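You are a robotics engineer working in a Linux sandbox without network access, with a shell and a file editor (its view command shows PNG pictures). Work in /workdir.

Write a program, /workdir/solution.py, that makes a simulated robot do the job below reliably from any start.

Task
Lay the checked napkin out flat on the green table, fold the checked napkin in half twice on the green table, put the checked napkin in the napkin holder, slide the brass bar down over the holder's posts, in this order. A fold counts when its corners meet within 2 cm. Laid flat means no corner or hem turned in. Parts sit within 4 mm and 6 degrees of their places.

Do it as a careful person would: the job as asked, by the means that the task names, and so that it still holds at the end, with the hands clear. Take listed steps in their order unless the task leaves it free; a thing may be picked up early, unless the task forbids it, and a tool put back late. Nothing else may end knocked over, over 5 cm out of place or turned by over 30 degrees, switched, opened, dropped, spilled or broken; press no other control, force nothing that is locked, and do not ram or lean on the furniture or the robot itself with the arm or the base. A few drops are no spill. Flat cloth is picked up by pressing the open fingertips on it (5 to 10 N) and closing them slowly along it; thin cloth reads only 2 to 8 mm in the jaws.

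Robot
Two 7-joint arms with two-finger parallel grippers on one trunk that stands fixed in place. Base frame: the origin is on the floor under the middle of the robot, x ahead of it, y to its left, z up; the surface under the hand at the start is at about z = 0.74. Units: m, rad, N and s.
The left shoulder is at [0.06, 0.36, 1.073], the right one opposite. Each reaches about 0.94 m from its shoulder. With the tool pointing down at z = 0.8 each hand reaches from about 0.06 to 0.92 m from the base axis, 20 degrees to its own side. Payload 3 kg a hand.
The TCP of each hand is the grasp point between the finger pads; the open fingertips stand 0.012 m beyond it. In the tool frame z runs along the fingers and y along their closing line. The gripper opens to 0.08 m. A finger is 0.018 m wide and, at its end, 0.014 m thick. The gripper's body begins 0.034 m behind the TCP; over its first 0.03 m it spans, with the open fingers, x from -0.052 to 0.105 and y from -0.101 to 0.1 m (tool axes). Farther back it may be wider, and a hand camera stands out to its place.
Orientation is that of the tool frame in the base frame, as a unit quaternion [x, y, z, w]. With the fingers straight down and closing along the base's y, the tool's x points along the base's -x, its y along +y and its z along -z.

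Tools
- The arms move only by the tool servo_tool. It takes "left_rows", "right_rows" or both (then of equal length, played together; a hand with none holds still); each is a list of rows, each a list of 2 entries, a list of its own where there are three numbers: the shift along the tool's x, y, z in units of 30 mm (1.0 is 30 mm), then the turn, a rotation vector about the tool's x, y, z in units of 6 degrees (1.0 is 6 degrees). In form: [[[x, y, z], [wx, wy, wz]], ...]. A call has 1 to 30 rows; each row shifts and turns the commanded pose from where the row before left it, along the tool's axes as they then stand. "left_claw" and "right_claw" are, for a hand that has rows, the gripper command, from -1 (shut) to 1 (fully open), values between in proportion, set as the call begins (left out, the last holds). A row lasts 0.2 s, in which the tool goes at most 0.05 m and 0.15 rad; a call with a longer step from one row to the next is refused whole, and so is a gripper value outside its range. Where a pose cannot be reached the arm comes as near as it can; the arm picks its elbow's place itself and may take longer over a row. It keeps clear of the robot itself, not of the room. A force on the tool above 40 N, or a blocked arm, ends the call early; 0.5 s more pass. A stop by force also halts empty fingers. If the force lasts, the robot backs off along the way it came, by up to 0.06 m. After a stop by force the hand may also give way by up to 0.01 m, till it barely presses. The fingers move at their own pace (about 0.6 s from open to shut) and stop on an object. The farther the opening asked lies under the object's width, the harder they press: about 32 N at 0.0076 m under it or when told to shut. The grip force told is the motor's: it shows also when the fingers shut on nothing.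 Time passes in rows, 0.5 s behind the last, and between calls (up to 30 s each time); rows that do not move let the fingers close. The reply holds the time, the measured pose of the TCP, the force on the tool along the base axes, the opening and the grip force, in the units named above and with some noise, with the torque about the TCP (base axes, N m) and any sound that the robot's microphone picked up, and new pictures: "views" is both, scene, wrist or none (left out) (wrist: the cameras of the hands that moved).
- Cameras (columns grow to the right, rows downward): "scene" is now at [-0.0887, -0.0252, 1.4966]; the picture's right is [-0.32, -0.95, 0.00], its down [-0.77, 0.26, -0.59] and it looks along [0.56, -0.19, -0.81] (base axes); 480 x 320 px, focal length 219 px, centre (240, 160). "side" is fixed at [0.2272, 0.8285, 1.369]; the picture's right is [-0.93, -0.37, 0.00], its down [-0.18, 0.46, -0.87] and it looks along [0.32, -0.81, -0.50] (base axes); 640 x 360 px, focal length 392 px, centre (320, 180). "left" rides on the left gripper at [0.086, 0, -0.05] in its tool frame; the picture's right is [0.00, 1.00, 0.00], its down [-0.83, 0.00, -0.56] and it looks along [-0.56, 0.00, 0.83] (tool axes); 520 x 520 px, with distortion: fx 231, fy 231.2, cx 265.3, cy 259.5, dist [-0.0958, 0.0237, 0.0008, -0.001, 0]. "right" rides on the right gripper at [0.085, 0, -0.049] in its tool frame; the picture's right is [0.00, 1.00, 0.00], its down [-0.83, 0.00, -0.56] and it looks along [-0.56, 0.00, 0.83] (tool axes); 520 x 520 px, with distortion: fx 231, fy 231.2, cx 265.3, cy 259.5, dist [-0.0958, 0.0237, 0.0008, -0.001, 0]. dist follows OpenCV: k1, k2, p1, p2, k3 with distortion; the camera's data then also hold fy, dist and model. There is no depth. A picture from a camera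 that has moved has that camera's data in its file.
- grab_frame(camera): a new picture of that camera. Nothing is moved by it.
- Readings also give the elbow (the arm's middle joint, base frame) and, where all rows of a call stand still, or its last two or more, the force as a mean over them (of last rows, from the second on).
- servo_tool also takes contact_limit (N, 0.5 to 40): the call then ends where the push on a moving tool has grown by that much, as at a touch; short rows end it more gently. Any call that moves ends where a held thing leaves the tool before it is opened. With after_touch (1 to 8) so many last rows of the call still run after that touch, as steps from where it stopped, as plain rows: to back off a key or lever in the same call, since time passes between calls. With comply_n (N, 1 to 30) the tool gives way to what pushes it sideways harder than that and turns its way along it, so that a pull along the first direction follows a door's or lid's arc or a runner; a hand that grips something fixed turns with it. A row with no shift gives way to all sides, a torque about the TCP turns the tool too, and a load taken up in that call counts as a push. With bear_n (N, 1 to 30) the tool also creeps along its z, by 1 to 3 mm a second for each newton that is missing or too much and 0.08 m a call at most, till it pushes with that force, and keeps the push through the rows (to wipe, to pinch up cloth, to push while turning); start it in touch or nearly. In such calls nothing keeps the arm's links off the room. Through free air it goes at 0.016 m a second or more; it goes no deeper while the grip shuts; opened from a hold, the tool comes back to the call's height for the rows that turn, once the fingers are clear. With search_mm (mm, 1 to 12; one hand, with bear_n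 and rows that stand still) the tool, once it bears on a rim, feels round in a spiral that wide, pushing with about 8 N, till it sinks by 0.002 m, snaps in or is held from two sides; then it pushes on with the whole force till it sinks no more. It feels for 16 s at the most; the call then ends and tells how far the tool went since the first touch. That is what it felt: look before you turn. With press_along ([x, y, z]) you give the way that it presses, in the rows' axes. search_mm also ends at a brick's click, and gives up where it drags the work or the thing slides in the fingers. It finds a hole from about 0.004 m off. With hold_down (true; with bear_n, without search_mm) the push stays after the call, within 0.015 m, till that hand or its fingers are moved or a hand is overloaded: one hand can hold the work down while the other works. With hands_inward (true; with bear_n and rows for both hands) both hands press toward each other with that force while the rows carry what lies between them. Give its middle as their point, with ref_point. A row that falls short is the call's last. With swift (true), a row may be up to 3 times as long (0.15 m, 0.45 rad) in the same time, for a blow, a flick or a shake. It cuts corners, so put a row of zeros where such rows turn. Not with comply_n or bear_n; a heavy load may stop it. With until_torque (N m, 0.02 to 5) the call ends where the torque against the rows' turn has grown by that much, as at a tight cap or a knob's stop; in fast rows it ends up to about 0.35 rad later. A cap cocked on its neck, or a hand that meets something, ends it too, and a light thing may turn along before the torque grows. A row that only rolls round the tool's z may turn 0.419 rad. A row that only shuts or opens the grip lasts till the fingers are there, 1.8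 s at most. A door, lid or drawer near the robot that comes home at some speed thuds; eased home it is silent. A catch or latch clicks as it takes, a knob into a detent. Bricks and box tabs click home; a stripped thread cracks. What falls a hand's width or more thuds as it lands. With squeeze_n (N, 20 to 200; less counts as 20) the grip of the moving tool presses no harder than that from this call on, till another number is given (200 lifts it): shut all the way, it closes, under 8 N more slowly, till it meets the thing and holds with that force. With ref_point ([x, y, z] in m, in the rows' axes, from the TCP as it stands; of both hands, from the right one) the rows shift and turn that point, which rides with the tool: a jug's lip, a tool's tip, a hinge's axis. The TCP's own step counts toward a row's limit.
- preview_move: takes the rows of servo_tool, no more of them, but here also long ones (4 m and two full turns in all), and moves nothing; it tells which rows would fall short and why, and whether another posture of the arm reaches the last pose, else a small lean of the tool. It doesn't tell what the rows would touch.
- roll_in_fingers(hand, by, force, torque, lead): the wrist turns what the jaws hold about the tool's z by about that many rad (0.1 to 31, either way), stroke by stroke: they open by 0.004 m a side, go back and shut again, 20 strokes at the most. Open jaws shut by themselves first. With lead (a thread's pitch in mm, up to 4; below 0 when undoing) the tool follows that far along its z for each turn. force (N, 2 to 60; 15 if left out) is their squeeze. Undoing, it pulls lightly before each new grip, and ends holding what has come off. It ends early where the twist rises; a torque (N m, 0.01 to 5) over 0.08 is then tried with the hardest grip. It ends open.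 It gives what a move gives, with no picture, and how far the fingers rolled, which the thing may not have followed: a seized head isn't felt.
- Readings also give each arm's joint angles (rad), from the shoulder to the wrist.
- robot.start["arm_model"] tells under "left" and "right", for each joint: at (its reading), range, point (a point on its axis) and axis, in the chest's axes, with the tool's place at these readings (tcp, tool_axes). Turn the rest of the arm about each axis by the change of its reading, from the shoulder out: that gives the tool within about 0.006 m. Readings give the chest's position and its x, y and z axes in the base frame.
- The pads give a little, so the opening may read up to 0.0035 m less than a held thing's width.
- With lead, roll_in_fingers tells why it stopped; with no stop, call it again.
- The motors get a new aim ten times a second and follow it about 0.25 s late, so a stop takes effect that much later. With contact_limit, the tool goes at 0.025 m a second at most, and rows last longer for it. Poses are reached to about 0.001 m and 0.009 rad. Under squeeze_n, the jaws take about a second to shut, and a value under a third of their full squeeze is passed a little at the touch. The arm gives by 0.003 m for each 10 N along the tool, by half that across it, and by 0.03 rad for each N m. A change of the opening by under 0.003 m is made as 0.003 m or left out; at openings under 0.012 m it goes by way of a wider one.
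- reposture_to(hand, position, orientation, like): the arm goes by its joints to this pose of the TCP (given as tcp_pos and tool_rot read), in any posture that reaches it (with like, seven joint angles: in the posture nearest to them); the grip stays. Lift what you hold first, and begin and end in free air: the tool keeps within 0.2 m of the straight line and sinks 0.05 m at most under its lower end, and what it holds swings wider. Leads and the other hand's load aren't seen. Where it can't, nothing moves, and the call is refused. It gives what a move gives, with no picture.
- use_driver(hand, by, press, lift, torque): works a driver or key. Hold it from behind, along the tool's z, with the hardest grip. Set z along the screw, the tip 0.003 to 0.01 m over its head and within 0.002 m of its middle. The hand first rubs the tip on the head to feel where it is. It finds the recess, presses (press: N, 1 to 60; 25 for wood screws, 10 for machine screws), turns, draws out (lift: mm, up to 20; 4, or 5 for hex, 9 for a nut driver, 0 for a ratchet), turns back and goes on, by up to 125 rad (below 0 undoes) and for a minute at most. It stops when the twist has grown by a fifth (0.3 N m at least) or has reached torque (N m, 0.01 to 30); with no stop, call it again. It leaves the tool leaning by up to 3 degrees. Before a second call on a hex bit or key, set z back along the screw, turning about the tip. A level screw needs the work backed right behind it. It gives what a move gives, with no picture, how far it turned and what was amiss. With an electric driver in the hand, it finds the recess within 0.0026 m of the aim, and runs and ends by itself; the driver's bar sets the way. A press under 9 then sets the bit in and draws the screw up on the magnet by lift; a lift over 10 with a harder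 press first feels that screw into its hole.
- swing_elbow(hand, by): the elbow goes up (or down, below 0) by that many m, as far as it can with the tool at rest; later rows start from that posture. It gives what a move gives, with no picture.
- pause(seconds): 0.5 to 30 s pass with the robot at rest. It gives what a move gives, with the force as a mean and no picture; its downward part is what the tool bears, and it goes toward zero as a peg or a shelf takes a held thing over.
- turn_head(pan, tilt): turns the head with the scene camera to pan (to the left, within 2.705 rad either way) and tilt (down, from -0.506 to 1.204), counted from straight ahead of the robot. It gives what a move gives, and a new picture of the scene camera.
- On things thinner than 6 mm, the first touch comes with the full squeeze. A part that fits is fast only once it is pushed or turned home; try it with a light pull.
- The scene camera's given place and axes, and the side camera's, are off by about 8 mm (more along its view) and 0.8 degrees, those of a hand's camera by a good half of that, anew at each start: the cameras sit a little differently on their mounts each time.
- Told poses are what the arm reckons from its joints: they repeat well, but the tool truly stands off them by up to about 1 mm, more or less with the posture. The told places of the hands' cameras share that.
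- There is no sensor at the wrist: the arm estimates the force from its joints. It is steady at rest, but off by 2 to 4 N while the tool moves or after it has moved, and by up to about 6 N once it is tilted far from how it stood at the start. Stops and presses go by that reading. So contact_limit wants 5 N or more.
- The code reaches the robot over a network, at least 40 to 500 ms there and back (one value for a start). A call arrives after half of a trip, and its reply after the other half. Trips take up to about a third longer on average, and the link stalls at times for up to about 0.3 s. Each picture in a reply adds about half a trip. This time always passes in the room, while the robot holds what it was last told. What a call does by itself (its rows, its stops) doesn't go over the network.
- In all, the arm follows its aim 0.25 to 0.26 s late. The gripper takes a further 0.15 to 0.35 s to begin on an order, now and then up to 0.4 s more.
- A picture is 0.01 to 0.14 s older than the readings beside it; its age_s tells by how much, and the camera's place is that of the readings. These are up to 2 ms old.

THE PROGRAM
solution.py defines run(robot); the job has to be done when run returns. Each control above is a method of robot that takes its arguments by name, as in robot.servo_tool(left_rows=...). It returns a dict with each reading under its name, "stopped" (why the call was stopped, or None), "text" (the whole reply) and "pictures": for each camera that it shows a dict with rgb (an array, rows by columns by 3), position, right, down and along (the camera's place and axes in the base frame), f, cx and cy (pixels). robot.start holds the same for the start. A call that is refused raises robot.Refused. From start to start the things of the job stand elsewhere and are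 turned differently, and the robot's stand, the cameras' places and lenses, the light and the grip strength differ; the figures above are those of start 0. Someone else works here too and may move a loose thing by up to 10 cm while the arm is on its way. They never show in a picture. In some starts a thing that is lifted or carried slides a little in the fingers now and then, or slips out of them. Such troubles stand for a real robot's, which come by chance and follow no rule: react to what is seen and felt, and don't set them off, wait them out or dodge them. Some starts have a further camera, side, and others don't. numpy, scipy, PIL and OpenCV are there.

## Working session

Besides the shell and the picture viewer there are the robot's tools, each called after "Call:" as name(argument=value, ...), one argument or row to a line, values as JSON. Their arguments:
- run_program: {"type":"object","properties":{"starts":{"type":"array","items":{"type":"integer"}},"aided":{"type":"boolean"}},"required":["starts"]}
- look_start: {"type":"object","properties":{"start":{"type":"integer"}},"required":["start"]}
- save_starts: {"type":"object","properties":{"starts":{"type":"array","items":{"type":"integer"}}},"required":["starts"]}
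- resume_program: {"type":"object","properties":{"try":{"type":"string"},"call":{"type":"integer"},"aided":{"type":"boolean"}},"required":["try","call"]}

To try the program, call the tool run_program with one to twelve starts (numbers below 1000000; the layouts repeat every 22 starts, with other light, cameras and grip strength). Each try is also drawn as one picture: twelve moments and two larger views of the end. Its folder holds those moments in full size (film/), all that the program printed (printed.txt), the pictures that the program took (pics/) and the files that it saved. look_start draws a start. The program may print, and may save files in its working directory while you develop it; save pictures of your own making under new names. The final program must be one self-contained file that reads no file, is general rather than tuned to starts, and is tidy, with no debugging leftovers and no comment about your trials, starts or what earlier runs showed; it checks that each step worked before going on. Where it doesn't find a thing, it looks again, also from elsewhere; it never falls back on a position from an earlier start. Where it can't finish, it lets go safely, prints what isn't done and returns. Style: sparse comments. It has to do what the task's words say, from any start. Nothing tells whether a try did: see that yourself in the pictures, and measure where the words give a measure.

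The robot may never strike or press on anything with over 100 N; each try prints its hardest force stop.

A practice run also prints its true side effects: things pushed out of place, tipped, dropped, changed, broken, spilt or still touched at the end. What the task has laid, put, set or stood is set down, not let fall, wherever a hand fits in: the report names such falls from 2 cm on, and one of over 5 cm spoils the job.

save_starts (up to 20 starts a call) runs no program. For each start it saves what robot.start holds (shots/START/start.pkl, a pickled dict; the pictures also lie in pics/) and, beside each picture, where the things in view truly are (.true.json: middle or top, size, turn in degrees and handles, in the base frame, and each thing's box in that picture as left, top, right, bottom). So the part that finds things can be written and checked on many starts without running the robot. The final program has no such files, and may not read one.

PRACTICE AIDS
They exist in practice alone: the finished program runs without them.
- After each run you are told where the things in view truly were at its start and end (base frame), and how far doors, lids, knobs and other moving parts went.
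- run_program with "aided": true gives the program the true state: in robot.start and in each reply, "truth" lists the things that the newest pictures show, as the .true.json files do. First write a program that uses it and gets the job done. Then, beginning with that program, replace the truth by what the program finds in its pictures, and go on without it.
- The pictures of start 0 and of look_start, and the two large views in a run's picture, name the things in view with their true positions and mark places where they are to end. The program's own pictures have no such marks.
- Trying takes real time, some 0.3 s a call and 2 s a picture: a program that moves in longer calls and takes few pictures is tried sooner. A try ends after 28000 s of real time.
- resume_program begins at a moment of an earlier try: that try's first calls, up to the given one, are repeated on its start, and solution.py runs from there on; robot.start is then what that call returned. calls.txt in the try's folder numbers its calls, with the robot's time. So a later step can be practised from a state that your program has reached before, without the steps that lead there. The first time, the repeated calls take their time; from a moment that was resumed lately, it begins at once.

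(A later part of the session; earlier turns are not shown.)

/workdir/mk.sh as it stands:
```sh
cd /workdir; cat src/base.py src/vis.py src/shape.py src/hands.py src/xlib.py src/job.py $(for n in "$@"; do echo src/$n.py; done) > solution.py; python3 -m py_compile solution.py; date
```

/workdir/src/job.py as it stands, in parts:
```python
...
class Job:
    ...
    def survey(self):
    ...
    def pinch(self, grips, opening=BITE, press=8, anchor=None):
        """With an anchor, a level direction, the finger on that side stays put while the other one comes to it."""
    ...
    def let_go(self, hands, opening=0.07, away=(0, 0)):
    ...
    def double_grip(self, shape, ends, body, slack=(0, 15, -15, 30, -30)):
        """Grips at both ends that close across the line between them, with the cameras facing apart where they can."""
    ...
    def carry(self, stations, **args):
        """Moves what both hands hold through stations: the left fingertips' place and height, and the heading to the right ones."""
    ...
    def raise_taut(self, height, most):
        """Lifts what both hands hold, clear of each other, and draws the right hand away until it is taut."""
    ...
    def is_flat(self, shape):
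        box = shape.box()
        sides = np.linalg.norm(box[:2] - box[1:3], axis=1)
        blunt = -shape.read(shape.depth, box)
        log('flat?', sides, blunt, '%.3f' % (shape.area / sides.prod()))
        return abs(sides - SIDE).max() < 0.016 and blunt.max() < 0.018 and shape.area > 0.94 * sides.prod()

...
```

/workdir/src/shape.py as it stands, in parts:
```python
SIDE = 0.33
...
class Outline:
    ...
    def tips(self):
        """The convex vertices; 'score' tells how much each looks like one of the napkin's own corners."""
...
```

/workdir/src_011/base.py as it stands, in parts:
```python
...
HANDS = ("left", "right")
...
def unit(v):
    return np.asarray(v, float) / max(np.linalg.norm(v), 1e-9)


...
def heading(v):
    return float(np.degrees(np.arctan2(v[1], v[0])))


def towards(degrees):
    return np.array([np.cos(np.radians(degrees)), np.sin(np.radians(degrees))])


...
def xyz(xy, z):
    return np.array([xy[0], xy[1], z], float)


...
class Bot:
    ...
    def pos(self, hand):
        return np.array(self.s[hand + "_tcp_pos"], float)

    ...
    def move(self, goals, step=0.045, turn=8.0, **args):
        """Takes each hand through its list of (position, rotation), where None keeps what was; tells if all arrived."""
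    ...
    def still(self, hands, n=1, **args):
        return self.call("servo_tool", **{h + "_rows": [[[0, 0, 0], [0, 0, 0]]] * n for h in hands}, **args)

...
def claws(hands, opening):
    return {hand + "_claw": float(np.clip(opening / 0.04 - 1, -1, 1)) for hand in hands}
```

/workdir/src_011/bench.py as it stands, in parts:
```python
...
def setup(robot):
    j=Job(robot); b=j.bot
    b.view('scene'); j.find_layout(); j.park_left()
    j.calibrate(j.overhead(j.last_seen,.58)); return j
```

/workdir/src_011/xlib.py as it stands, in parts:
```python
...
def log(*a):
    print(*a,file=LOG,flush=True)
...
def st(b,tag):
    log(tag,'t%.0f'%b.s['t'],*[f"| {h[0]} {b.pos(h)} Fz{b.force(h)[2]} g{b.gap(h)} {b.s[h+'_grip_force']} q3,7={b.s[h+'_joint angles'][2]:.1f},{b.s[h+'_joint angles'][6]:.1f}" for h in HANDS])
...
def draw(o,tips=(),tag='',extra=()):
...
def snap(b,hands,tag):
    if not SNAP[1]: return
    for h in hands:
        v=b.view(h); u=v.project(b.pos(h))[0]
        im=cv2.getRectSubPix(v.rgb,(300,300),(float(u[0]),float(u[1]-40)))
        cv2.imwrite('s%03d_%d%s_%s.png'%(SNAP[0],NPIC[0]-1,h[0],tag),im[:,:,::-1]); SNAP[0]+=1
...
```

```bash
cd /workdir; cat src/job.py
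```

```text
class Failed(Exception):
    pass


class Job:
    def __init__(self, robot):
        self.bot = Bot(robot)
        self.table_z = 0.74
        self.missed = []
        self.released = []

    def find_layout(self):
        board = np.array(thing(self.bot, 'slim maple board')['centre'])
        self.holder = board[:2] + [0.037, 0]
        self.front = board[0] - 0.19
        self.end = board[1] - 0.86
        self.angle = 20.0
        self.near = np.array([self.holder[0] / 2 + 0.37, self.holder[1] - 0.19]) - SIDE * towards(self.angle)
        self.last_seen = np.array(thing(self.bot, 'checked napkin')['centre'])[:2]

    def travel(self, goals, height=0.13, **args):
        """Up, across and down to the goals."""
        ways = {}
        for hand, (p, rot) in goals.items():
            here = self.bot.pos(hand)
            top = self.table_z + height
            ways[hand] = [(xyz(here, max(here[2], top)), None), (xyz(p, max(p[2], top)), rot), (p, rot)]
        return self.bot.move(ways, **args)

    def go(self, hand, p, rot, **args):
        """Takes an empty hand to a pose in free air, and untwists the arm where that is needed."""
        arrived = self.travel({hand: (p, rot)}, **args)
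        if not arrived or abs(self.bot.s[hand + "_joint angles"][2]) > 0.6:
            log('REPOSTURE', hand, arrived)
            arrived = self.bot.reposture(hand, p, rot) or arrived
        return arrived

    def park_left(self, aside=0.1):
        p = xyz(self.holder + [-0.03, aside], self.table_z + 0.27)
        if norm(self.bot.pos("left") - p) > 0.01:
            self.go("left", p, tool(-100), left_claw=1)

    def look(self, xy, height=0.38, yaw=0.0, tilt=0.0):
        rot = tool(yaw, (tilt - 16) * towards(yaw))
        self.go("right", xyz(xy, self.table_z + height) - rot.apply([0.086, 0, -0.05]), rot, right_claw=1)
        return self.bot.view("right")

    def overhead(self, xy, most=0.66):
        """The place nearest to xy over which the right camera can stand."""
        out = xy - SHOULDER["right"]
        return SHOULDER["right"] + unit(out) * np.clip(norm(out), 0.34, most)

    def calibrate(self, xy):
        """Finds how the right camera sits off its told place, from two views turned by half a turn against each other."""
        bot, grid, plans = self.bot, Grid(xy, 0.3, 0.001), []
        for turn in (180, 0):
            yaw = heading(xy - SHOULDER["right"]) - 45 + turn
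            rgb = self.look(xy, yaw=yaw).sample(grid.at(self.table_z))[0]
            plans.append(hues(cv2.GaussianBlur(rgb, (0, 0), 1))[0])
        match = cv2.matchTemplate(plans[0], plans[1][40:-40, 40:-40], cv2.TM_CCOEFF_NORMED)
        shift = (np.array(np.unravel_index(match.argmax(), match.shape)) - 40) * grid.res / 2
        if match.max() > 0.7:
            bot.mount["right"] += bot.rot("right").inv().apply(xyz(shift, 0))
        log('CAL', match.max(), bot.mount["right"])

    def survey(self):
        self.park_left()
        for height in (0.38, 0.42, 0.5):
            xy = self.overhead(self.last_seen)
            shape = Outline(self.look(xy, height), xy, self.table_z + 0.002)
            if shape.found:
                self.last_seen = shape.centre
                if shape.whole:
                    break
        corners(self.bot)
        return shape

    def clear_of_holder(self, p, rot):
        points = [xyz(self.holder + [x, y], self.table_z + z) for x, y, z in
                  [(0, s * 0.119, h) for s in (-1, 1) for h in (0.05, 0.08)]
                  + [(x, s * 0.125, 0.04) for s in (-1, 1) for x in np.linspace(-0.113, 0.113, 7)]]
        x, y, z = rot.inv().apply(points - p).T
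        body = (z < -0.026) & (((abs(x) < 0.06) & (abs(y) < 0.11)) | ((x > 0) & (x < 0.12) & (abs(y) < 0.045)))
        fingers = (abs(x) < 0.02) & (abs(y) < 0.06)
        return not (body | fingers).any()

    def grip(self, hand, xy, yaw):
        """The fingertips' place and the rotation for a pinch on the table, or None if the hand can't get there."""
        p = xyz(xy, self.table_z + 0.012)
        lean = reach_lean(hand, p)
        if lean is None or lean > 27 or xy[0] < self.front + 0.02:
            return None
        rot = stance(hand, p, yaw)
        if abs(rot.apply([0, 1, 0])[2]) > 0.03 or not self.clear_of_holder(p, rot):
            return None
        return np.array(xy), rot

    def single_grip(self, shape, target, closing):
        xy = shape.bite(target, closing)
        yaw = either_way("right", xy, closing)
        return self.grip("right", xy, yaw) or self.grip("right", xy, comfortable("right", xy, yaw + 180))

    def touch(self, grips, opening, press):
        """Sets the fingertips on the cloth with this force."""
        bot = self.bot
        ways = {}
        for hand, (xy, rot) in grips.items():
            low = tip_at(xy, self.table_z + 0.06, rot)
            ways[hand] = (low, stance(hand, low, yaw_lean(rot)[0]))
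        if not self.travel(ways, **claws(grips, opening)):
            return False
        bot.move({hand: (tip_at(xy, self.table_z + 0.006, rot), rot) for hand, (xy, rot) in grips.items()}, step=0.015)
        bot.move({hand: (tip_at(xy, self.table_z + 0.001, rot), rot) for hand, (xy, rot) in grips.items()}, step=0.002)
        for _ in range(8):
            lack = {hand: press - bot.force(hand)[2] for hand in grips}
            if all(abs(f) < 1 + 0.15 * press for f in lack.values()):
                break
            bot.move({hand: (bot.pos(hand) - np.clip(0.00022 * f, -0.003, 0.003) * UP, None) for hand, f in lack.items()}, step=0.001)
        return True

    def pinch(self, grips, opening=BITE, press=8, anchor=None):
        """With an anchor, a level direction, the finger on that side stays put while the other one comes to it."""
        bot = self.bot
        held = self.touch(grips, opening, press)
        if held:
            st(bot, 'bear'); snap(bot, grips, 'bear')
            for gap in np.arange(opening - 0.012, 0.005, -0.012) if anchor is not None else ():
                bot.move({hand: [(bot.pos(hand) + xyz(s * anchor, 0), None) for s in (0.002, 0.004, 0.006, 0.006)] for hand in grips},
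                         bear_n=press, **claws(grips, gap))
            for _ in range(4):
                if not bot.still(grips, 1, bear_n=press, **claws(grips, 0))["stopped"] and all(bot.gap(hand) < 0.012 for hand in grips):
                    break
                log('   again')
            st(bot, 'shut')
            bot.move({hand: (bot.pos(hand) + 0.03 * UP, None) for hand in grips}, step=0.01, **claws(grips, 0)); st(bot, 'lift')
        empty = [xy for hand, (xy, _) in grips.items() if not (held and self.holds(hand))]
        if empty:
            self.missed += empty; snap(bot, grips, 'miss')
            if held:
                bot.move({hand: (tip_at(xy, self.table_z + 0.004, rot), rot) for hand, (xy, rot) in grips.items()}, step=0.01)
            self.let_go(list(grips))
        return not empty

    def holds(self, hand):
        return self.bot.gap(hand) > 0.0008

    def let_go(self, hands, opening=0.07, away=(0, 0)):
        bot = self.bot
        away = xyz(away, 0)
        snap(bot, hands, 'down')
        bot.still(hands, 1, **claws(hands, opening))
        bot.move({hand: [(bot.pos(hand) + 0.015 * away + 0.01 * UP, None), (bot.pos(hand) + 0.03 * away + 0.05 * UP, None)]
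                  for hand in hands}, step=0.02)
        snap(bot, hands, 'free')
        if len(hands) == 2:
            bot.move({"left": (bot.pos("left") + [0.04, 0.06, 0.07], None), "right": (bot.pos("right") + [0.02, -0.03, 0.07], None)})

    def doubt(self, xy):
        return sum(norm(xy - other) < 0.015 for other in self.missed)

    def trail(self, shape, tips):
        """Lifts the napkin by one tip and lays it down with its lowest corner trailing toward the left hand."""
        bot = self.bot
        options = []
        for tip in tips:
            grip = self.single_grip(shape, tip["at"] + 0.045 * tip["inward"], heading(tip["inward"]))
            if grip:
                cramped = max(0.45 - norm(grip[0] - SHOULDER["right"]), 0)
                options.append((tip["score"] + 3 * norm(tip["at"] - shape.centre) - 0.5 * self.doubt(grip[0]) - 3 * cramped, grip, tip))
        _, grip, tip = max(options, key=lambda option: option[0])
        draw(shape, tips, 'trail', [grip[0]])
        way = towards(-65)
        tail = self.holder + [-0.08, -0.225]
        if not self.pinch({"right": grip}):
            return
        rot = tool(25)
        bot.move({"right": [(bot.pos("right") + 0.2 * UP, None), (xyz(tail - 0.12 * way, self.table_z + 0.47), rot)]})
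        bot.move({"right": [(xyz(tail + s * way, self.table_z + z), rot)
                            for s, z in ((0.01, 0.37), (0.26, 0.09), (0.35, 0.03), (0.39, 0.017))]}, step=0.035); st(bot, 'trail')
        self.released = [(bot.pos("right")[:2], tip["score"])]
        self.let_go(["right"], away=way)
        self.last_seen = tail + 0.2 * way

    def pairs(self, shape, tips):
        """Ways to hold the napkin in two hands, the most promising first."""
        found = []
        for a, b, odds in shape.hems(tips):
            along = unit(b["at"] - a["at"])
            inward = towards(heading(along) + 90)
            neat = shape.area > 0.7 * SIDE ** 2 and abs(norm(b["at"] - a["at"]) - SIDE) < 0.04
            ends = [(tip["at"] + 0.024 * sense * along + (0.06 if neat else 0.04) * inward, tip["score"]) for tip, sense in ((a, 1), (b, -1))]
            ends, scores = zip(*sorted(ends, key=lambda end: -end[0] @ towards(self.angle + 80)))
            body = np.sign(cross(ends[1] - ends[0], inward))
            grips = self.double_grip(shape, ends, body)
            odds -= 1.5 * sum(self.doubt(grip[0]) for grip in grips.values() if grip)
            found.append(dict(odds=odds, neat=neat, ends=ends, scores=scores, body=body, grips=grips, ready=all(grips.values())))
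        return sorted(found, key=lambda pair: -pair["odds"] - 1.2 * pair["ready"])

    def double_grip(self, shape, ends, body, slack=(0, 15, -15, 30, -30)):
        """Grips at both ends that close across the line between them, with the cameras facing apart where they can."""
        chord = heading(ends[1] - ends[0])
        grips = dict.fromkeys(HANDS)
        if not -140 < chord < -15:
            return grips
        for hand, end, yaws in zip(HANDS, ends, ((chord, chord - 180), (chord + 180, chord))):
            if hand == "left" and body < 0:
                yaws = yaws[::-1]
            for yaw in (comfortable(hand, end, yaw + off) for off in slack for yaw in yaws):
                if not grips[hand] and abs(wrap(yaw - chord, 180)) < max(slack) + 5 and self.grip(hand, end, yaw):
                    grips[hand] = self.grip(hand, shape.bite(end, yaw + 90) if shape else end, yaw)
        return grips

    def carry(self, stations, **args):
        """Moves what both hands hold through stations: the left fingertips' place and height, and the heading to the right ones."""
        bot = self.bot
        chord = (bot.pos("right") + bot.rot("right").apply(0.012 * UP) - bot.pos("left") - bot.rot("left").apply(0.012 * UP))[:2]
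        ways = {hand: [] for hand in HANDS}
        for left, z, across in stations:
            for hand, xy in zip(HANDS, (left, left + norm(chord) * towards(across))):
                p = xyz(xy, self.table_z + z + 0.012)
                rot = stance(hand, p, comfortable(hand, p, yaw_lean(bot.rot(hand))[0] + across - heading(chord)))
                ways[hand].append((tip_at(xy, self.table_z + z, rot), rot))
        return bot.move(ways, **args)

    def raise_taut(self, height, most):
        """Lifts what both hands hold, clear of each other, and draws the right hand away until it is taut."""
        bot = self.bot
        left, chord = bot.pos("left")[:2], (bot.pos("right") - bot.pos("left"))[:2]
        clear = self.near + 0.2 * towards(self.angle)
        self.carry([(left + 0.3 * (clear - left), 0.4 * height, heading(chord)), (clear, height, self.angle - 90)]); st(bot, 'up')
        chord = (bot.pos("right") - bot.pos("left"))[:2]
        if most > norm(chord):
            bot.move({"right": (bot.pos("right") + xyz(unit(chord) * (most - norm(chord)), 0), None)}, step=0.01, contact_limit=6); st(bot, 'taut')
            log('   span %.3f -> %.3f' % (norm(chord), norm((bot.pos("right") - bot.pos("left"))[:2])), bot.force('left'), bot.force('right'))
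            bot.move({"right": (bot.pos("right") - xyz(0.01 * unit(chord), 0), None)})

    def spread(self, pair):
        """Hangs the napkin between both hands and lays it down again, trailing."""
        bot = self.bot
        if not self.pinch(pair["grips"]):
            return
        u, w, across = towards(self.angle), towards(self.angle - 90), self.angle - 90
        self.raise_taut(0.28 if pair["neat"] else 0.33, 0.32 if pair["neat"] else 0.41); scene(bot)
        if pair["neat"]:
            body = pair["body"] * u
            end = self.near + 0.024 * w + (0.06 if pair["body"] > 0 else SIDE - 0.06) * u
            self.carry([(end + 0.28 * body, 0.27, across)]); st(bot, 'hang')
            self.carry([(end + s * body, z, across) for s, z in ((0.23, 0.22), (0.09, 0.075), (0.03, 0.048), (0.04, 0.024), (0.07, 0.002))], step=0.02); st(bot, 'laid')
            snap(bot, HANDS, 'tent')
            bot.still(HANDS, 3, bear_n=6)
            bot.move({hand: (bot.pos(hand) - xyz(0.04 * body, 0), None) for hand in HANDS}, step=0.01, bear_n=6)
            bot.move({hand: (bot.pos(hand) - xyz(0.035 * body, 0), None) for hand in HANDS}, step=0.008, bear_n=6, **claws(HANDS, 0.066)); st(bot, 'smooth')
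            self.released = []
            self.let_go(HANDS, 0.066)
        else:
            end = self.near + 0.13 * u
            self.carry([(end + 0.3 * u, 0.33, across + 5)]); st(bot, 'hang')
            self.carry([(end + s * u, z, across + turn) for s, z, turn in ((0.24, 0.27, 2), (0.08, 0.07, -8), (0.03, 0.025, -12), (0, 0.005, -16))], step=0.03); st(bot, 'laid')
            self.released = [(bot.pos(hand)[:2], score) for hand, score in zip(HANDS, pair["scores"])]
            self.let_go(HANDS, away=-u)
        self.last_seen = self.near + SIDE / 2 * (u + w) + 0.04 * u

    def fetch(self, shape, pair):
        """Draws the napkin over the table by one end of the pair until both hands can reach the pair."""
        bot = self.bot
        for s in np.arange(0.04, 0.3, 0.02):
            for (xy, other), score in zip((pair["ends"], pair["ends"][::-1]), pair["scores"]):
                out, axle = heading(xy - shape.centre), xy + 1.33 * (shape.centre - xy)
                for turn in (0, -20, 20, -40, 40, -60, 60, -80, 80):
                    goal = xy + s * towards(out + turn)
                    follower = goal + norm(other - xy) * towards(heading(other - xy) + heading(goal - axle) - out)
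                    if not (goal[1] < self.holder[1] - 0.23 and goal[0] > self.front + 0.08 and -120 < heading(follower - goal) < -35
                            and reach_lean("left", xyz(goal + [0.015, -0.015], self.table_z + 0.012)) == 0
                            and all(self.double_grip(None, [goal, follower], pair["body"]).values())):
                        continue
                    grip = self.single_grip(shape, xy, heading(other - xy) + 90)
                    if not grip or self.doubt(grip[0]):
                        continue
                    if self.pinch({"right": grip}):
                        rot = tool(comfortable("right", goal, yaw_lean(grip[1])[0] + wrap(heading(goal - axle) - out)))
                        bot.move({"right": [(tip_at(goal, self.table_z + z, rot), rot) for z in (0.015, 0.004)]}, step=0.02)
                        self.released = [(goal, score)]
                        self.let_go(["right"], away=unit(goal - axle))
                        self.last_seen = shape.centre + goal - xy
                    return True
        return False

    def stroke(self, grips, shifts, opening=0.08, press=5):
        """Presses the fingertips on the cloth and draws it over the table."""
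        bot = self.bot
        if self.touch(grips, opening, press):
            bot.move({hand: (bot.pos(hand) + xyz(shifts[hand], 0), None) for hand in grips}, step=0.01, bear_n=press); st(bot, 'drawn')
            bot.move({hand: (bot.pos(hand) + 0.05 * UP, None) for hand in grips}, step=0.025)

    def is_flat(self, shape):
        box = shape.box()
        sides = np.linalg.norm(box[:2] - box[1:3], axis=1)
        blunt = -shape.read(shape.depth, box)
        log('flat?', sides, blunt, '%.3f' % (shape.area / sides.prod()))
        return abs(sides - SIDE).max() < 0.016 and blunt.max() < 0.018 and shape.area > 0.94 * sides.prod()

    def flatten(self, tries=14):
        stale = 0
        for attempt in range(tries + 1):
            shape = self.survey()
            tips = shape.tips()
            for xy, score in self.released:
                tip = min(tips, key=lambda tip: norm(tip["at"] - xy) - 0.3 * norm(tip["at"] - shape.centre))
                tip["score"] = max(tip["score"], 0.8 * score)
            log('SURVEY', attempt, 'area %.3f' % (shape.area / SIDE ** 2))
            if self.is_flat(shape) or attempt == tries:
                draw(shape, tips, 'end')
                return shape if shape.area > 0.85 * SIDE ** 2 else None
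            SNAP[1] = shape.area > 0.7 * SIDE ** 2
            for pair in self.pairs(shape, tips)[:5]:
                log('pair', {k: v for k, v in pair.items() if k not in ('grips', 'scores')}, [bool(g) for g in pair['grips'].values()])
                if pair["odds"] < (-3.5, -2.5, -1.5, 0, 0.5)[min(stale, 4)] and not pair["neat"]:
                    continue
                if pair["ready"]:
                    draw(shape, tips, ('neat' if pair['neat'] else 'spread') + '%.1f' % pair['odds'], [g[0] for g in pair['grips'].values()])
                    self.spread(pair)
                elif pair["odds"] < -0.5 or not self.fetch(shape, pair):
                    continue
                else:
                    draw(shape, tips, 'fetch%.1f' % pair['odds'], pair['ends'])
                stale += 1
                break
            else:
                self.trail(shape, tips)
                stale = 0

    def fold_once(self, shape):
        """Pinches the napkin up along its middle line, so that the halves hang together, and lays them down."""
        box = shape.box()
        middles = (box + np.roll(box, 1, 0)) / 2
        u, w, across = towards(self.angle), towards(self.angle - 90), self.angle - 90
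        first = np.argmin(middles @ w)
        left, right = middles[first], middles[first - 2]
        along = unit(right - left)
        grips = self.double_grip(shape, [left + 0.025 * along, right - 0.025 * along], 1, slack=(0,))
        if not all(grips.values()) or not self.pinch(grips):
            return False
        self.raise_taut(0.18, 0)
        end = self.near + 0.21 * u + 0.025 * w
        self.carry([(end + 0.21 * u, 0.17, across)]); st(self.bot, 'hang')
        self.carry([(end + s * u, z, across) for s, z in ((0.14, 0.09), (0.06, 0.03), (0.04, 0.015), (0, 0.004))], step=0.025)
        self.let_go(HANDS, opening=0.03, away=-u)
        self.last_seen = end + 0.06 * u + 0.14 * w
        return True

    def fold_again(self, shape):
        bot = self.bot
        box = shape.box()
        along = max(box[1] - box[0], box[2] - box[1], key=norm)
        xy, rot = self.grip("right", box.mean(0), wrap(heading(along) + 90 - 20, 180) + 20)
        if not self.pinch({"right": (xy, rot)}, press=18):
            return False
        end, rot = np.array([0.62, -0.42]), tool(90)
        bot.move({"right": [(xyz(xy, self.table_z + 0.2), None), (xyz(end + [0.2, 0], self.table_z + 0.19), rot)]}, step=0.025, turn=5); st(bot, 'hang'); scene(bot)
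        bot.move({"right": [(xyz(end + [s, 0], self.table_z + 0.012 + z), rot)
                            for s, z in ((0.14, 0.09), (0.06, 0.03), (0.04, 0.015), (0, 0.005))]}, step=0.025); st(bot, 'laid')
        self.let_go(["right"], opening=0.03, away=(-1, 0))
        self.last_seen = end + [0.06, 0]
        return True

    def stow(self, shape):
        """Takes the folded napkin by its last fold, which faces the robot, and lays it into the holder."""
        bot = self.bot
        self.park_left(0.4)
        box = shape.box()
        middles = (box + np.roll(box, 1, 0)) / 2
        fold = middles[middles[:, 0].argmin()]
        way = unit(box.mean(0) - fold)
        xy, rot = self.grip("right", fold + 0.022 * way, heading(way) + 90)
        if not self.pinch({"right": (xy, rot)}, press=12, anchor=way):
            return False
        snap(bot, ['right'], 'held')
        rot = tool(90)
        floor = self.table_z + 0.016 + 0.012
        bot.move({"right": [(xyz(xy, self.table_z + 0.29), None), (xyz(self.holder + [0.09, 0], self.table_z + 0.29), rot)]}, step=0.03); st(bot, 'hang'); scene(bot); snap(bot, ['right'], 'over')
        bot.move({"right": [(xyz(self.holder + [s, 0], floor + z), rot) for s, z in ((0.1, 0.15), (0.06, 0.105), (-0.02, 0.03), (-0.055, 0.01))]}, step=0.02); st(bot, 'laid')
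        self.let_go(["right"], opening=0.025)
        return True
```

```bash
cd /workdir; cat src/shape.py src/xlib.py src/e6.py src/bench.py; cat rep.sh; ls runs | tail -30
```

```text
SIDE = 0.33
BITE = 0.06


class Outline:
    """The napkin's silhouette as a closed line (anticlockwise, 2 mm steps), with the run of its checks."""

    def __init__(self, view, centre, z, size=(0.7, 0.9)):
        self.grid = grid = Grid(centre, size, 0.0015)
        self.mask, seen = cloth_mask(view, grid, z)
        self.area = self.mask.sum() * grid.res ** 2
        self.found = self.area > 0.002
        if not self.found:
            return
        seen[[0, -1]] = seen[:, [0, -1]] = False
        self.whole = not (grow(self.mask, 2) & ~seen).any()
        self.centre = grid.xy[self.mask].mean(0)
        self.rgb = view.sample(grid.at(z))[0]
        line = max(cv2.findContours(self.mask.astype(np.uint8), cv2.RETR_EXTERNAL, cv2.CHAIN_APPROX_NONE)[0], key=len)
        line = ndimage.gaussian_filter1d(grid.world(line[:, 0]), 1.0, axis=0, mode="wrap")
        if cross(line, np.roll(line, -1, 0)).sum() < 0:
            line = line[::-1]
        line = np.vstack([line, line[:1]])
        run = np.r_[0, np.cumsum(np.linalg.norm(np.diff(line, axis=0), axis=1))]
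        self.line = np.stack([np.interp(np.arange(0, run[-1], 0.002), run, c) for c in line.T], 1)
        self.depth = (ndimage.distance_transform_edt(self.mask) - ndimage.distance_transform_edt(~self.mask)) * grid.res
        self.stripes = np.sqrt(np.maximum(hues(self.rgb)[0] - table_hue(view)[0] - 0.15, 0))
        xx, xy, yy = (ndimage.gaussian_filter(self.stripes, 2, order=order) for order in ((2, 0), (1, 1), (0, 2)))
        weave = (xx - yy + 2j * xy) ** 2 * (self.depth > 0.007)
        self.weave = ndimage.gaussian_filter(weave, 7) / (ndimage.gaussian_filter(np.abs(weave), 7) + 1e-12)

    def read(self, image, xy):
        col, row = np.moveaxis(self.grid.pixel(xy), -1, 0)
        return ndimage.map_coordinates(image, [np.atleast_1d(row), np.atleast_1d(col)], order=1)

    def askew(self, xy, direction):
        """The angle between a direction and the checks at these places, in degrees."""
        return abs(wrap(np.degrees(np.angle(self.read(self.weave, xy).mean())) / 4 - heading(direction), 90))

    def tips(self):
        """The convex vertices; 'score' tells how much each looks like one of the napkin's own corners."""
        line, n = self.line, len(self.line)
        back, ahead = np.roll(line, 11, 0) - line, np.roll(line, -11, 0) - line
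        angle = np.degrees(np.arctan2(cross(ahead, back), (ahead * back).sum(1))) % 360
        tips = []
        for i in np.flatnonzero((angle <= ndimage.minimum_filter1d(angle, 19, mode="wrap")) & (angle < 158)):
            arms = [line[(i + s * np.arange(3, 19)) % n] for s in (1, -1)]
            (p, a, bend_a), (q, b, bend_b) = fit_line(arms[0]), fit_line(arms[1])
            opening = np.degrees(np.arctan2(cross(a, b), a @ b)) % 360
            at = p + a * cross(q - p, b) / cross(a, b) if 40 < opening < 140 else line[i]
            blunt = norm(at - line[i])
            at = at if blunt < 0.008 else line[i]
            inward = towards(heading(a) + opening / 2)
            skew = np.hypot(self.askew(at + 0.025 * a + 0.012 * inward, a), self.askew(at + 0.025 * b + 0.012 * inward, b))
            cost = ((opening - 90) / 20) ** 2 + (skew / 20) ** 2 + (blunt / 0.009) ** 2 + ((bend_a + bend_b) / 0.005) ** 2
            tips.append(dict(at=at, index=i, ahead=a, back=b, inward=inward, opening=opening, score=np.exp(-cost)))
        return tips

    def hems(self, tips):
        """Pairs of tips with the cloth to the left of their chord, and the log odds that one whole hem joins them."""
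        line, n, cells = self.line, len(self.line), self.grid.xy[self.mask]
        tangent = (np.roll(line, -6, 0) - np.roll(line, 6, 0)) @ [1, 1j]
        tangent /= np.abs(tangent) + 1e-9
        along_checks = (self.read(self.weave, line + 0.014 * np.c_[-tangent.imag, tangent.real]) / tangent ** 4).real
        bulk = [np.sum(np.linalg.norm(cells - tip["at"], axis=1) < 0.06) * self.grid.res ** 2 / (np.pi * 0.03 ** 2) for tip in tips]
        for a, bulk_a in zip(tips, bulk):
            for b, bulk_b in zip(tips, bulk):
                arc = (a["index"] + np.arange((b["index"] - a["index"]) % n)) % n
                along = unit(b["at"] - a["at"])
                if 0.19 < norm(b["at"] - a["at"]) < 0.42 and np.mean(cross(cells - a["at"], along) > 0) < 0.35:
                    bulge = max(cross(line[arc] - a["at"], along).max(), 0)
                    yield a, b, (1.1 + 1.7 * (a["score"] + b["score"]) - 1.45 * (bulk_a + bulk_b) - 19 * bulge
                                 - 14 * abs(0.002 * len(arc) - SIDE) + 1.8 * along_checks[arc[8:-8]].mean())

    def bite(self, target, closing):
        """The place near the target where both open fingertips stand well on the cloth."""
        shifts = np.mgrid[-0.04:0.041:0.002, -0.04:0.041:0.002].reshape(2, -1).T
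        cost = np.linalg.norm(shifts, axis=1)
        for side in (-1, 1):
            cost += 1.5 * np.maximum(0.008 - self.read(self.depth, target + shifts + side * (BITE / 2 + 0.005) * towards(closing)), 0)
        return target + shifts[cost.argmin()]

    def box(self):
        """The corners of the smallest rectangle round the outline, anticlockwise."""
        corners = cv2.boxPoints(cv2.minAreaRect((self.line * 1000).astype(np.float32))).astype(float) / 1000
        return corners if cross(corners[1] - corners[0], corners[2] - corners[1]) > 0 else corners[::-1]


def cross(a, b):
    return a[..., 0] * b[..., 1] - a[..., 1] * b[..., 0]


def fit_line(points):
    middle = points.mean(0)
    along = np.linalg.svd(points - middle, full_matrices=False)[2][0]
    along = along if along @ (points[-1] - points[0]) > 0 else -along
    return middle, along, np.std(cross(points - middle, along))

import time
np.set_printoptions(precision=3,suppress=True,linewidth=250,legacy='1.25')
T0=time.time()
LOG=open('log.txt','w')
def log(*a):
    print(*a,file=LOG,flush=True)
TRUTH={}
def thing(b,name):
    for t in b.s.get('truth',[]): TRUTH[t['name']]=t
    return TRUTH.get(name)
def st(b,tag):
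    log(tag,'t%.0f'%b.s['t'],*[f"| {h[0]} {b.pos(h)} Fz{b.force(h)[2]} g{b.gap(h)} {b.s[h+'_grip_force']} q3,7={b.s[h+'_joint angles'][2]:.1f},{b.s[h+'_joint angles'][6]:.1f}" for h in HANDS])
def corners(b):
    l=[t for t in b.s.get('truth',[]) if t['name']=='checked napkin']
    if l:
        n=l[0]; log('     K call',NCALL[0],'real %.0f'%(time.time()-T0),n['own_corners'],n['lies_open'],'top',n['top_z'],{k:v for k,v in n.items() if k not in('name','centre','corners','top_z','own_corners','lies_open','box')} or '')
        return np.array(n['own_corners'])
_call=Bot.call
NCALL=[0]
def _logged(self,name,**a):
    r=_call(self,name,**a); NCALL[0]+=1
    extra=[l for l in r['text'].split('\n') if not l.startswith(('t:','left_','right_','chest','head','left joints allow','right joints allow','stops so far'))]
    if extra and name!='grab_frame': log('   !!',NCALL[0],name,r['t'],' / '.join(extra)[:300])
    return r
Bot.call=_logged
NPIC=[0]
def draw(o,tips=(),tag='',extra=()):
    im=o.rgb.astype(np.uint8).copy()
    for t in tips:
        c=tuple(o.grid.pixel(t['at']).round().astype(int).tolist())
        cv2.circle(im,c,4,(0,0,255) if t['score']>.3 else (255,255,0),1); cv2.putText(im,'%.0f'%(100*t['score']),(c[0]+5,c[1]),0,.6,(0,0,0),2)
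    for p in extra: cv2.drawMarker(im,tuple(o.grid.pixel(p).round().astype(int).tolist()),(0,255,255),0,9,1)
    r,c=o.grid.pixel(o.centre)[::-1]
    im=cv2.getRectSubPix(im,(380,380),(float(c),float(r)))
    cv2.imwrite('d%02d_%s.png'%(NPIC[0],tag),im[:,:,::-1]); NPIC[0]+=1
SNAP=[0,True]
def snap(b,hands,tag):
    if not SNAP[1]: return
    for h in hands:
        v=b.view(h); u=v.project(b.pos(h))[0]
        im=cv2.getRectSubPix(v.rgb,(300,300),(float(u[0]),float(u[1]-40)))
        cv2.imwrite('s%03d_%d%s_%s.png'%(SNAP[0],NPIC[0]-1,h[0],tag),im[:,:,::-1]); SNAP[0]+=1
def scene(b):
    if SNAP[1]:
        cv2.imwrite('h%03d_%d.png'%(SNAP[0],NPIC[0]-1),b.view('scene').rgb[:,:,::-1]); SNAP[0]+=1
def run(robot):
    j=Job(robot); j.find_layout(); j.park_left()
    j.calibrate(j.overhead(j.last_seen,.58))
    sh=j.flatten(10); SNAP[1]=True
    if sh and j.fold_once(sh):
        sh=j.survey(); draw(sh,sh.tips(),'fold1')
        if j.fold_again(sh):
            sh=j.survey(); draw(sh,sh.tips(),'fold2')
            if j.stow(sh):
                v=j.look(j.holder,.3,yaw=0); corners(j.bot)
                draw(Outline(v,j.holder,.76),[],'in')
def bench(j,xy,closing,opening,press,follow=0,tilt=0,tag=''):
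    """closing: heading toward the outer finger"""
    b=j.bot; c=towards(closing); H=['right']
    rot=tool(either_way('right',xy,closing),-tilt*c)
    j.travel({'right':(tip_at(xy,.79,rot),rot)},**claws(H,opening))
    b.move({'right':(tip_at(xy,.745,rot),rot)},step=.015)
    b.still(H,5,bear_n=press); st(b,tag+' bear'); snap(b,H,tag+'bear')
    if follow:
        for o in np.arange(opening-.012,.005,-.012):
            b.move({'right':[(b.pos('right')-xyz(.006*follow*c,0)*k/3,None) for k in (1,2,3,3)]},bear_n=press,**claws(H,o)); st(b,'  %.3f'%o)
        snap(b,H,tag+'mid')
    b.still(H,1,bear_n=press,**claws(H,0)); st(b,'shut'); snap(b,H,tag+'shut')
    p=b.pos('right')
    b.move({'right':(p+.05*UP,None)},step=.0125); st(b,'lift'); snap(b,H,tag+'lift')
    b.move({'right':(p+.003*UP,None)},step=.0125)
    b.still(H,1,**claws(H,opening)); b.move({'right':(p+.05*UP,None)},step=.025); snap(b,H,tag+'free')
def strip(j):
    sh=j.survey(); draw(sh,sh.tips(),'strip')
    box=sh.box(); al=max(box[1]-box[0],box[2]-box[1],key=norm); al=al*np.sign(al[1]); return sh,box.mean(0),unit(al),norm(al)
def edge(sh,c,d):
    s=np.arange(0,.25,.001); return c+d*s[np.argmax(sh.read(sh.depth,c+np.outer(s,d))<0)]
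def setup(robot):
    j=Job(robot); b=j.bot
    b.view('scene'); j.find_layout(); j.park_left()
    j.calibrate(j.overhead(j.last_seen,.58)); return j
cd /workdir; date; d=$(ls -d runs/* | tail -1); grep -E "K call|!!|$1" $d/log.txt | sed 's/| l.*| r/r/' | cut -c1-170; python3 mo.py v/b.png ${2:-6} ${3:-260} $(ls $d/[sd]0*.png)
010_start3
010_start5
010_start7
010_start9
011_start0
011_start14
011_start16
011_start18
011_start2
011_start20
011_start3
011_start5
011_start7
011_start9
012_start18
013_start20
014_start18
015_start18
016_start0
016_start1
016_start11
016_start14
016_start16
016_start18
016_start2
016_start20
016_start3
016_start5
016_start7
016_start9
```

```bash
cd /workdir; cat mo.py sheet.py; ls runs/016_start7 | head -80 | tr '\n' ' '; python3 -c "
import cv2,numpy as np
a=cv2.imread('shots/0/pics/000_side.png') if __import__('os').path.exists('shots/0/pics/000_side.png') else None
import glob;print(glob.glob('shots/0/*'),glob.glob('shots/0/pics/*'))
b=cv2.imread('start0/pics/000_scene.png');a=cv2.imread('start0/pics/000_side.png')
cv2.imwrite('v/a.png',np.hstack([cv2.resize(b,(810,540)),cv2.resize(a,(960,540))]))"
```

```text
import sys,cv2,numpy as np
# mo.py out cols size files...
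out,cols,size=sys.argv[1],int(sys.argv[2]),int(sys.argv[3])
ims=[]
for f in sys.argv[4:]:
    im=cv2.imread(f)
    s=size/max(im.shape[:2]); im=cv2.resize(im,None,fx=s,fy=s,interpolation=cv2.INTER_AREA if s<1 else cv2.INTER_CUBIC)
    cv2.putText(im,f.split('/')[-1][:-4],(4,16),0,0.5,(0,255,255),1)
    ims.append(im)
H=max(i.shape[0] for i in ims);W=max(i.shape[1] for i in ims)
ims=[cv2.copyMakeBorder(i,0,H-i.shape[0],0,W-i.shape[1],cv2.BORDER_CONSTANT) for i in ims]
while len(ims)%cols: ims.append(ims[0]*0)
cv2.imwrite(out,np.vstack([np.hstack(ims[r:r+cols]) for r in range(0,len(ims),cols)]))
import sys,glob,cv2,numpy as np
# sheet.py prefix size [maxcols] [skip]
pre,size=sys.argv[1],int(sys.argv[2]); mc=int(sys.argv[3]) if len(sys.argv)>3 else 8; skip=int(sys.argv[4]) if len(sys.argv)>4 else 0
rows=[]
for d in sorted(glob.glob('/workdir/runs/'+pre+'*')):
    fs=sorted(glob.glob(d+'/d[0-9]*.png'))[skip:]
    for k in range(0,max(len(fs),1),mc):
        row=np.zeros((size,size*mc,3),np.uint8)
        for i,f in enumerate(fs[k:k+mc]):
            im=cv2.imread(f); s=size/max(im.shape[:2]); im=cv2.resize(im,None,fx=s,fy=s,interpolation=cv2.INTER_AREA)[:size,:size]
            cv2.putText(im,d.split('start')[-1]+':'+f.split('/')[-1][1:-4],(2,12),0,.42,(0,255,255),1); row[:im.shape[0],i*size:i*size+im.shape[1]]=im
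        rows.append(row)
cv2.imwrite('/workdir/v/a.png',np.vstack(rows))
calls.txt d00_trail.png d01_spread-3.1.png d02_spread-1.0.png d03_spread-0.4.png d04_trail.png d05_spread-0.9.png d06_neat-2.2.png d07_neat-2.3.png d08_spread1.2.png d09_neat1.9.png d10_end.png film film.png h002_2.png h017_7.png h026_9.png log.txt pics printed.txt s000_2l_bear.png s001_2r_bear.png s003_2l_down.png s004_2r_down.png s005_2l_free.png s006_2r_free.png s007_6l_bear.png s008_6r_bear.png s009_6l_miss.png s010_6r_miss.png s011_6l_down.png s012_6r_down.png s013_6l_free.png s014_6r_free.png s015_7l_bear.png s016_7r_bear.png s018_7l_tent.png s019_7r_tent.png s020_7l_down.png s021_7r_down.png s022_7l_free.png s023_7r_free.png s024_9l_bear.png s025_9r_bear.png s027_9l_tent.png s028_9r_tent.png s029_9l_down.png s030_9r_down.png s031_9l_free.png s032_9r_free.png solution.py ['shots/0/start.pkl', 'shots/0/pics'] ['shots/0/pics/000_scene.png', 'shots/0/pics/000_left.json', 'shots/0/pics/000_left.png', 'shots/0/pics/000_side.true.json', 'shots/0/pics/000_scene.json', 'shots/0/pics/000_scene.true.json', 'shots/0/pics/000_right.true.json', 'shots/0/pics/000_right.png', 'shots/0/pics/000_left.true.json', 'shots/0/pics/000_side.json', 'shots/0/pics/000_right.json', 'shots/0/pics/000_side.png']
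```

View /workdir/v/a.png

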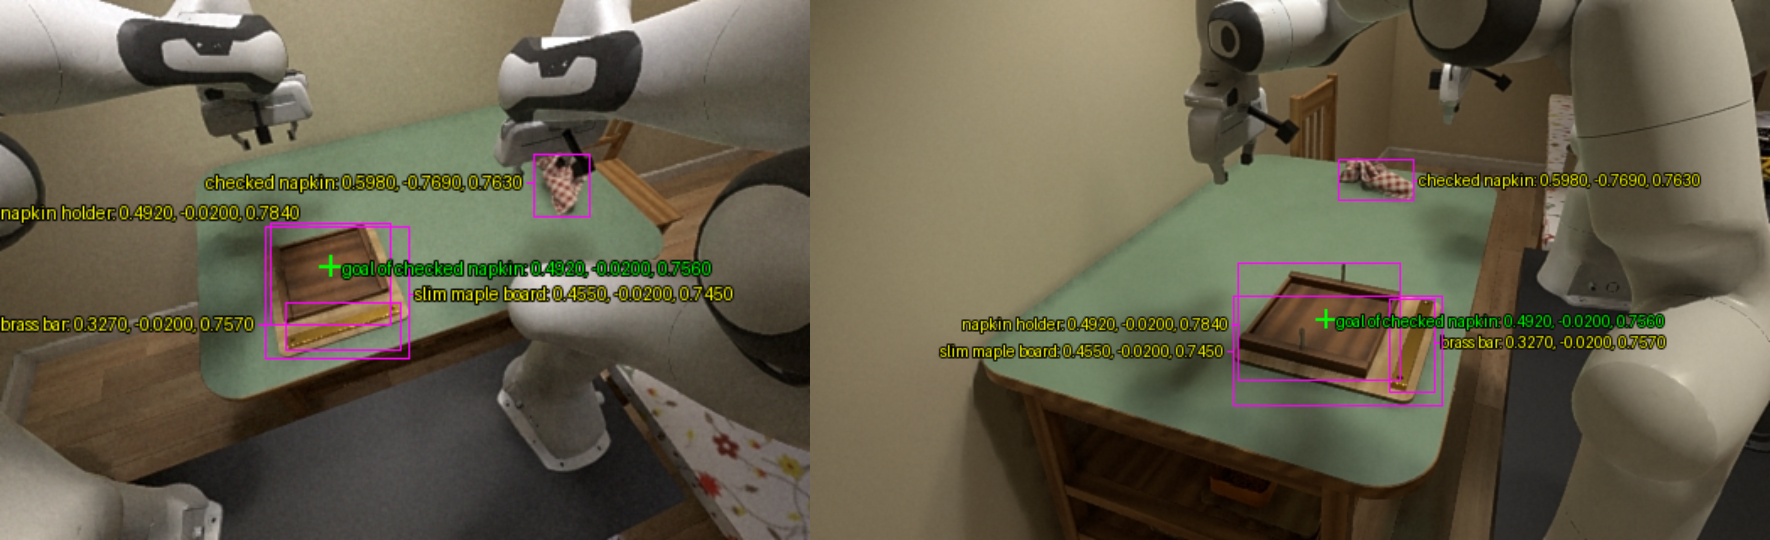

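```bash
cd /workdir; cat > src/e10.py <<'EOF'
def hem_grips(j,sh,near,inset,side=.024):
    box=sh.box(); u=towards(j.angle); w=towards(j.angle-90)
    order=np.argsort(box@u); a,b=box[order[:2] if near else order[2:]]
    if a@w>b@w: a,b=b,a
    along=unit(b-a); body=1 if near else -1; inward=towards(heading(along)+90)*body
    ends=[a+side*along+inset*inward,b-side*along+inset*inward]
    return j.double_grip(sh,ends,body),body
def lay(j,sh,near,variant):
    b=j.bot; log('=== LAY',near,variant)
    inset={'tent':.06,'simple':.045,'tent2':.075}[variant]
    grips,body=hem_grips(j,sh,near,inset)
    if not all(grips.values()):
        log('no grips',grips); return sh
    if not j.pinch(grips): return j.survey()
    u,w,across=towards(j.angle),towards(j.angle-90),j.angle-90
    j.raise_taut(.28,.32); snap(b,['right'],'hang')
    end=j.near+.024*w+(inset if body>0 else SIDE-inset)*u; body=body*u
    j.carry([(end+.28*body,.27,across)])
    if variant=='simple':
        j.carry([(end+s*body,z,across) for s,z in ((.23,.22),(.09,.075),(.03,.02),(0,.003))],step=.02)
        j.let_go(HANDS,.07,away=-body)
    else:
        k=inset-.06
        j.carry([(end+s*body,z,across) for s,z in ((0.23, 0.22), (0.09, 0.075+k), (0.03, 0.048+k))],step=.02); snap(b,HANDS,'t1')
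        j.carry([(end+s*body,z,across) for s,z in ((0.04, 0.024+k), (0.07+k, 0.002))],step=.02); snap(b,HANDS,'t2')
        b.still(HANDS,3,bear_n=6)
        b.move({hand:(b.pos(hand)-xyz((.04+k)*body,0),None) for hand in HANDS},step=.01,bear_n=6); snap(b,HANDS,'t3')
        b.move({hand:(b.pos(hand)-xyz(.035*body,0),None) for hand in HANDS},step=.008,bear_n=6,**claws(HANDS,.066)); st(b,'smooth')
        j.let_go(HANDS,.066)
    j.last_seen=j.near+SIDE/2*(u+w)
    sh=j.survey(); j.is_flat(sh); draw(sh,sh.tips(),variant); return sh
def run(robot):
    j=setup(robot); sh=j.survey(); j.is_flat(sh); draw(sh,sh.tips(),'begin')
    u,w=towards(j.angle),towards(j.angle-90)
    far=hem_grips(j,sh,False,.06)[0]
    near=not all(far.values())
    for k in range(3):
        sh=lay(j,sh,near,'tent' if k<2 else 'tent2'); near=not near
EOF
sh mk.sh bench e10
```

```text
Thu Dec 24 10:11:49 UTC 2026
```

Call:
resume_program(
  try="011_start18",
  call=122,
  aided=true,
)

```text
start 18: the program ran to its end; ended at 444 s after 117 calls; force stops 0; side effects: none; picture: runs/017_start18/film.png
truly, at the start (base frame, m): checked napkin middle [0.545, -0.715, 0.764], its own corners [[0.604, -0.633, 0.741], [0.605, -0.749, 0.742], [0.565, -0.757, 0.748], [0.413, -0.642, 0.741]], 27% lying open; green table top [0.596, -0.3, 0.74], turned -90.0 degrees; napkin holder top [0.442, -0.02, 0.756], turned -90.0 degrees; brass bar middle [0.277, -0.02, 0.757], turned -90.0 degrees; napkin holder middle [0.442, -0.02, 0.784], turned -90.0 degrees; slim maple board middle [0.405, -0.02, 0.745], turned -90.0 degrees
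truly, at the end (base frame, m): checked napkin middle [0.569, -0.411, 0.743], its own corners [[0.707, -0.523, 0.741], [0.515, -0.609, 0.75], [0.387, -0.306, 0.741], [0.589, -0.225, 0.75]], 65% lying open; green table top [0.596, -0.3, 0.74], turned -90.0 degrees; napkin holder top [0.442, -0.02, 0.756], turned -90.0 degrees; brass bar middle [0.277, -0.02, 0.757], turned -90.0 degrees; napkin holder middle [0.442, -0.02, 0.784], turned -90.0 degrees; slim maple board middle [0.405, -0.02, 0.745], turned -90.0 degrees
```

Call:
resume_program(
  try="011_start20",
  call=120,
  aided=true,
)

```text
start 20: the program ran to its end; ended at 487 s after 114 calls; force stops 0; side effects: none; picture: runs/018_start20/film.png
truly, at the start (base frame, m): checked napkin middle [0.613, -0.717, 0.764], its own corners [[0.687, -0.67, 0.741], [0.647, -0.777, 0.741], [0.598, -0.821, 0.782], [0.528, -0.636, 0.741]], 23% lying open; green table top [0.646, -0.3, 0.74], turned -90.0 degrees; napkin holder top [0.492, -0.02, 0.756], turned -90.0 degrees; brass bar middle [0.327, -0.02, 0.757], turned -90.0 degrees; napkin holder middle [0.492, -0.02, 0.784], turned -90.0 degrees; slim maple board middle [0.455, -0.02, 0.745], turned -90.0 degrees
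truly, at the end (base frame, m): checked napkin middle [0.595, -0.43, 0.744], its own corners [[0.397, -0.355, 0.741], [0.581, -0.629, 0.741], [0.736, -0.549, 0.741], [0.561, -0.27, 0.742]], 62% lying open; green table top [0.646, -0.3, 0.74], turned -90.0 degrees; napkin holder top [0.492, -0.02, 0.756], turned -90.0 degrees; brass bar middle [0.327, -0.02, 0.757], turned -90.0 degrees; napkin holder middle [0.492, -0.02, 0.784], turned -90.0 degrees; slim maple board middle [0.455, -0.02, 0.745], turned -90.0 degrees
```

```bash
cd /workdir; for d in runs/017* runs/018*; do grep -E "K call|!!|===|flat|span|no grips" $d/log.txt | cut -c1-190; done; d=runs/017_start18; python3 mo.py v/b.png 8 230 $(ls $d/d0*.png) $(ls runs/018_start20/d0*.png) $(ls $d/s0*r_*.png)
```

```text
     K call 7 real 11 [[0.665, -0.571, 0.741], [0.41, -0.623, 0.74], [0.321, -0.319, 0.745], [0.562, -0.261, 0.75]] 0.84 top 0.764 
flat? [0.352 0.3  ] [0.004 0.019 0.007 0.019] 0.940
=== LAY False tent
   span 0.300 -> 0.317 [ 0.4 -3.4 -0.9] [-0.3  5.6  0. ]
     K call 45 real 109 [[0.718, -0.537, 0.741], [0.494, -0.621, 0.752], [0.352, -0.328, 0.741], [0.587, -0.234, 0.747]] 0.78 top 0.757 
flat? [0.352 0.272] [0.003 0.021 0.014 0.011] 0.955
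=== LAY True tent
   span 0.303 -> 0.319 [ 0.8 -0.9 -1.4] [-0.7  1.7  1.5]
     K call 82 real 211 [[0.634, -0.504, 0.741], [0.386, -0.627, 0.75], [0.283, -0.322, 0.741], [0.484, -0.215, 0.746]] 0.8 top 0.765 
flat? [0.348 0.314] [0.055 0.02  0.017 0.016] 0.870
=== LAY False tent2
   !! 93 servo_tool 409.0 stopped in row 3 (right hand): the force on the tool changed by as much as was asked; the commanded pose now lies on the row's line, as far along as the tool got
   span 0.300 -> 0.314 [ 0.2 -1.6 -0.1] [-0.2  4.5 -0.5]
     K call 117 real 316 [[0.707, -0.523, 0.741], [0.515, -0.609, 0.75], [0.387, -0.306, 0.741], [0.589, -0.225, 0.75]] 0.65 top 0.758 
flat? [0.349 0.231] [0.008 0.01  0.01  0.003] 0.952
     K call 7 real 11 [[0.357, -0.325, 0.741], [0.489, -0.62, 0.741], [0.716, -0.543, 0.741], [0.597, -0.251, 0.741]] 0.82 top 0.764 
flat? [0.334 0.3  ] [0.006 0.029 0.004 0.017] 0.932
=== LAY False tent
   !! 18 servo_tool 322.3 stopped in row 4 (right hand): the force on the tool changed by as much as was asked; the commanded pose now lies on the row's line, as far along as the tool got
   span 0.282 -> 0.314 [ 0.1 -0.8  1. ] [0.4 3.4 0.4]
     K call 42 real 133 [[0.384, -0.341, 0.741], [0.56, -0.607, 0.741], [0.691, -0.545, 0.741], [0.586, -0.227, 0.742]] 0.67 top 0.766 
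flat? [0.34  0.264] [0.02  0.052 0.017 0.006] 0.846
=== LAY True tent
   span 0.292 -> 0.318 [-0.7 -3.9  0.4] [-0.4  5.1  1.1]
     K call 78 real 233 [[0.31, -0.343, 0.742], [0.43, -0.632, 0.741], [0.641, -0.583, 0.741], [0.528, -0.271, 0.741]] 0.75 top 0.75 
flat? [0.348 0.256] [0.005 0.018 0.007 0.012] 0.945
=== LAY False tent2
   !! 90 servo_tool 447.6 stopped in row 3 (right hand): the force on the tool changed by as much as was asked; the commanded pose now lies on the row's line, as far along as the tool got
   span 0.299 -> 0.314 [-2.  -1.1  1.2] [1.4 4.2 0.1]
     K call 114 real 359 [[0.397, -0.355, 0.741], [0.581, -0.629, 0.741], [0.736, -0.549, 0.741], [0.561, -0.27, 0.742]] 0.62 top 0.762 
flat? [0.351 0.223] [0.008 0.03  0.008 0.012] 0.915
```

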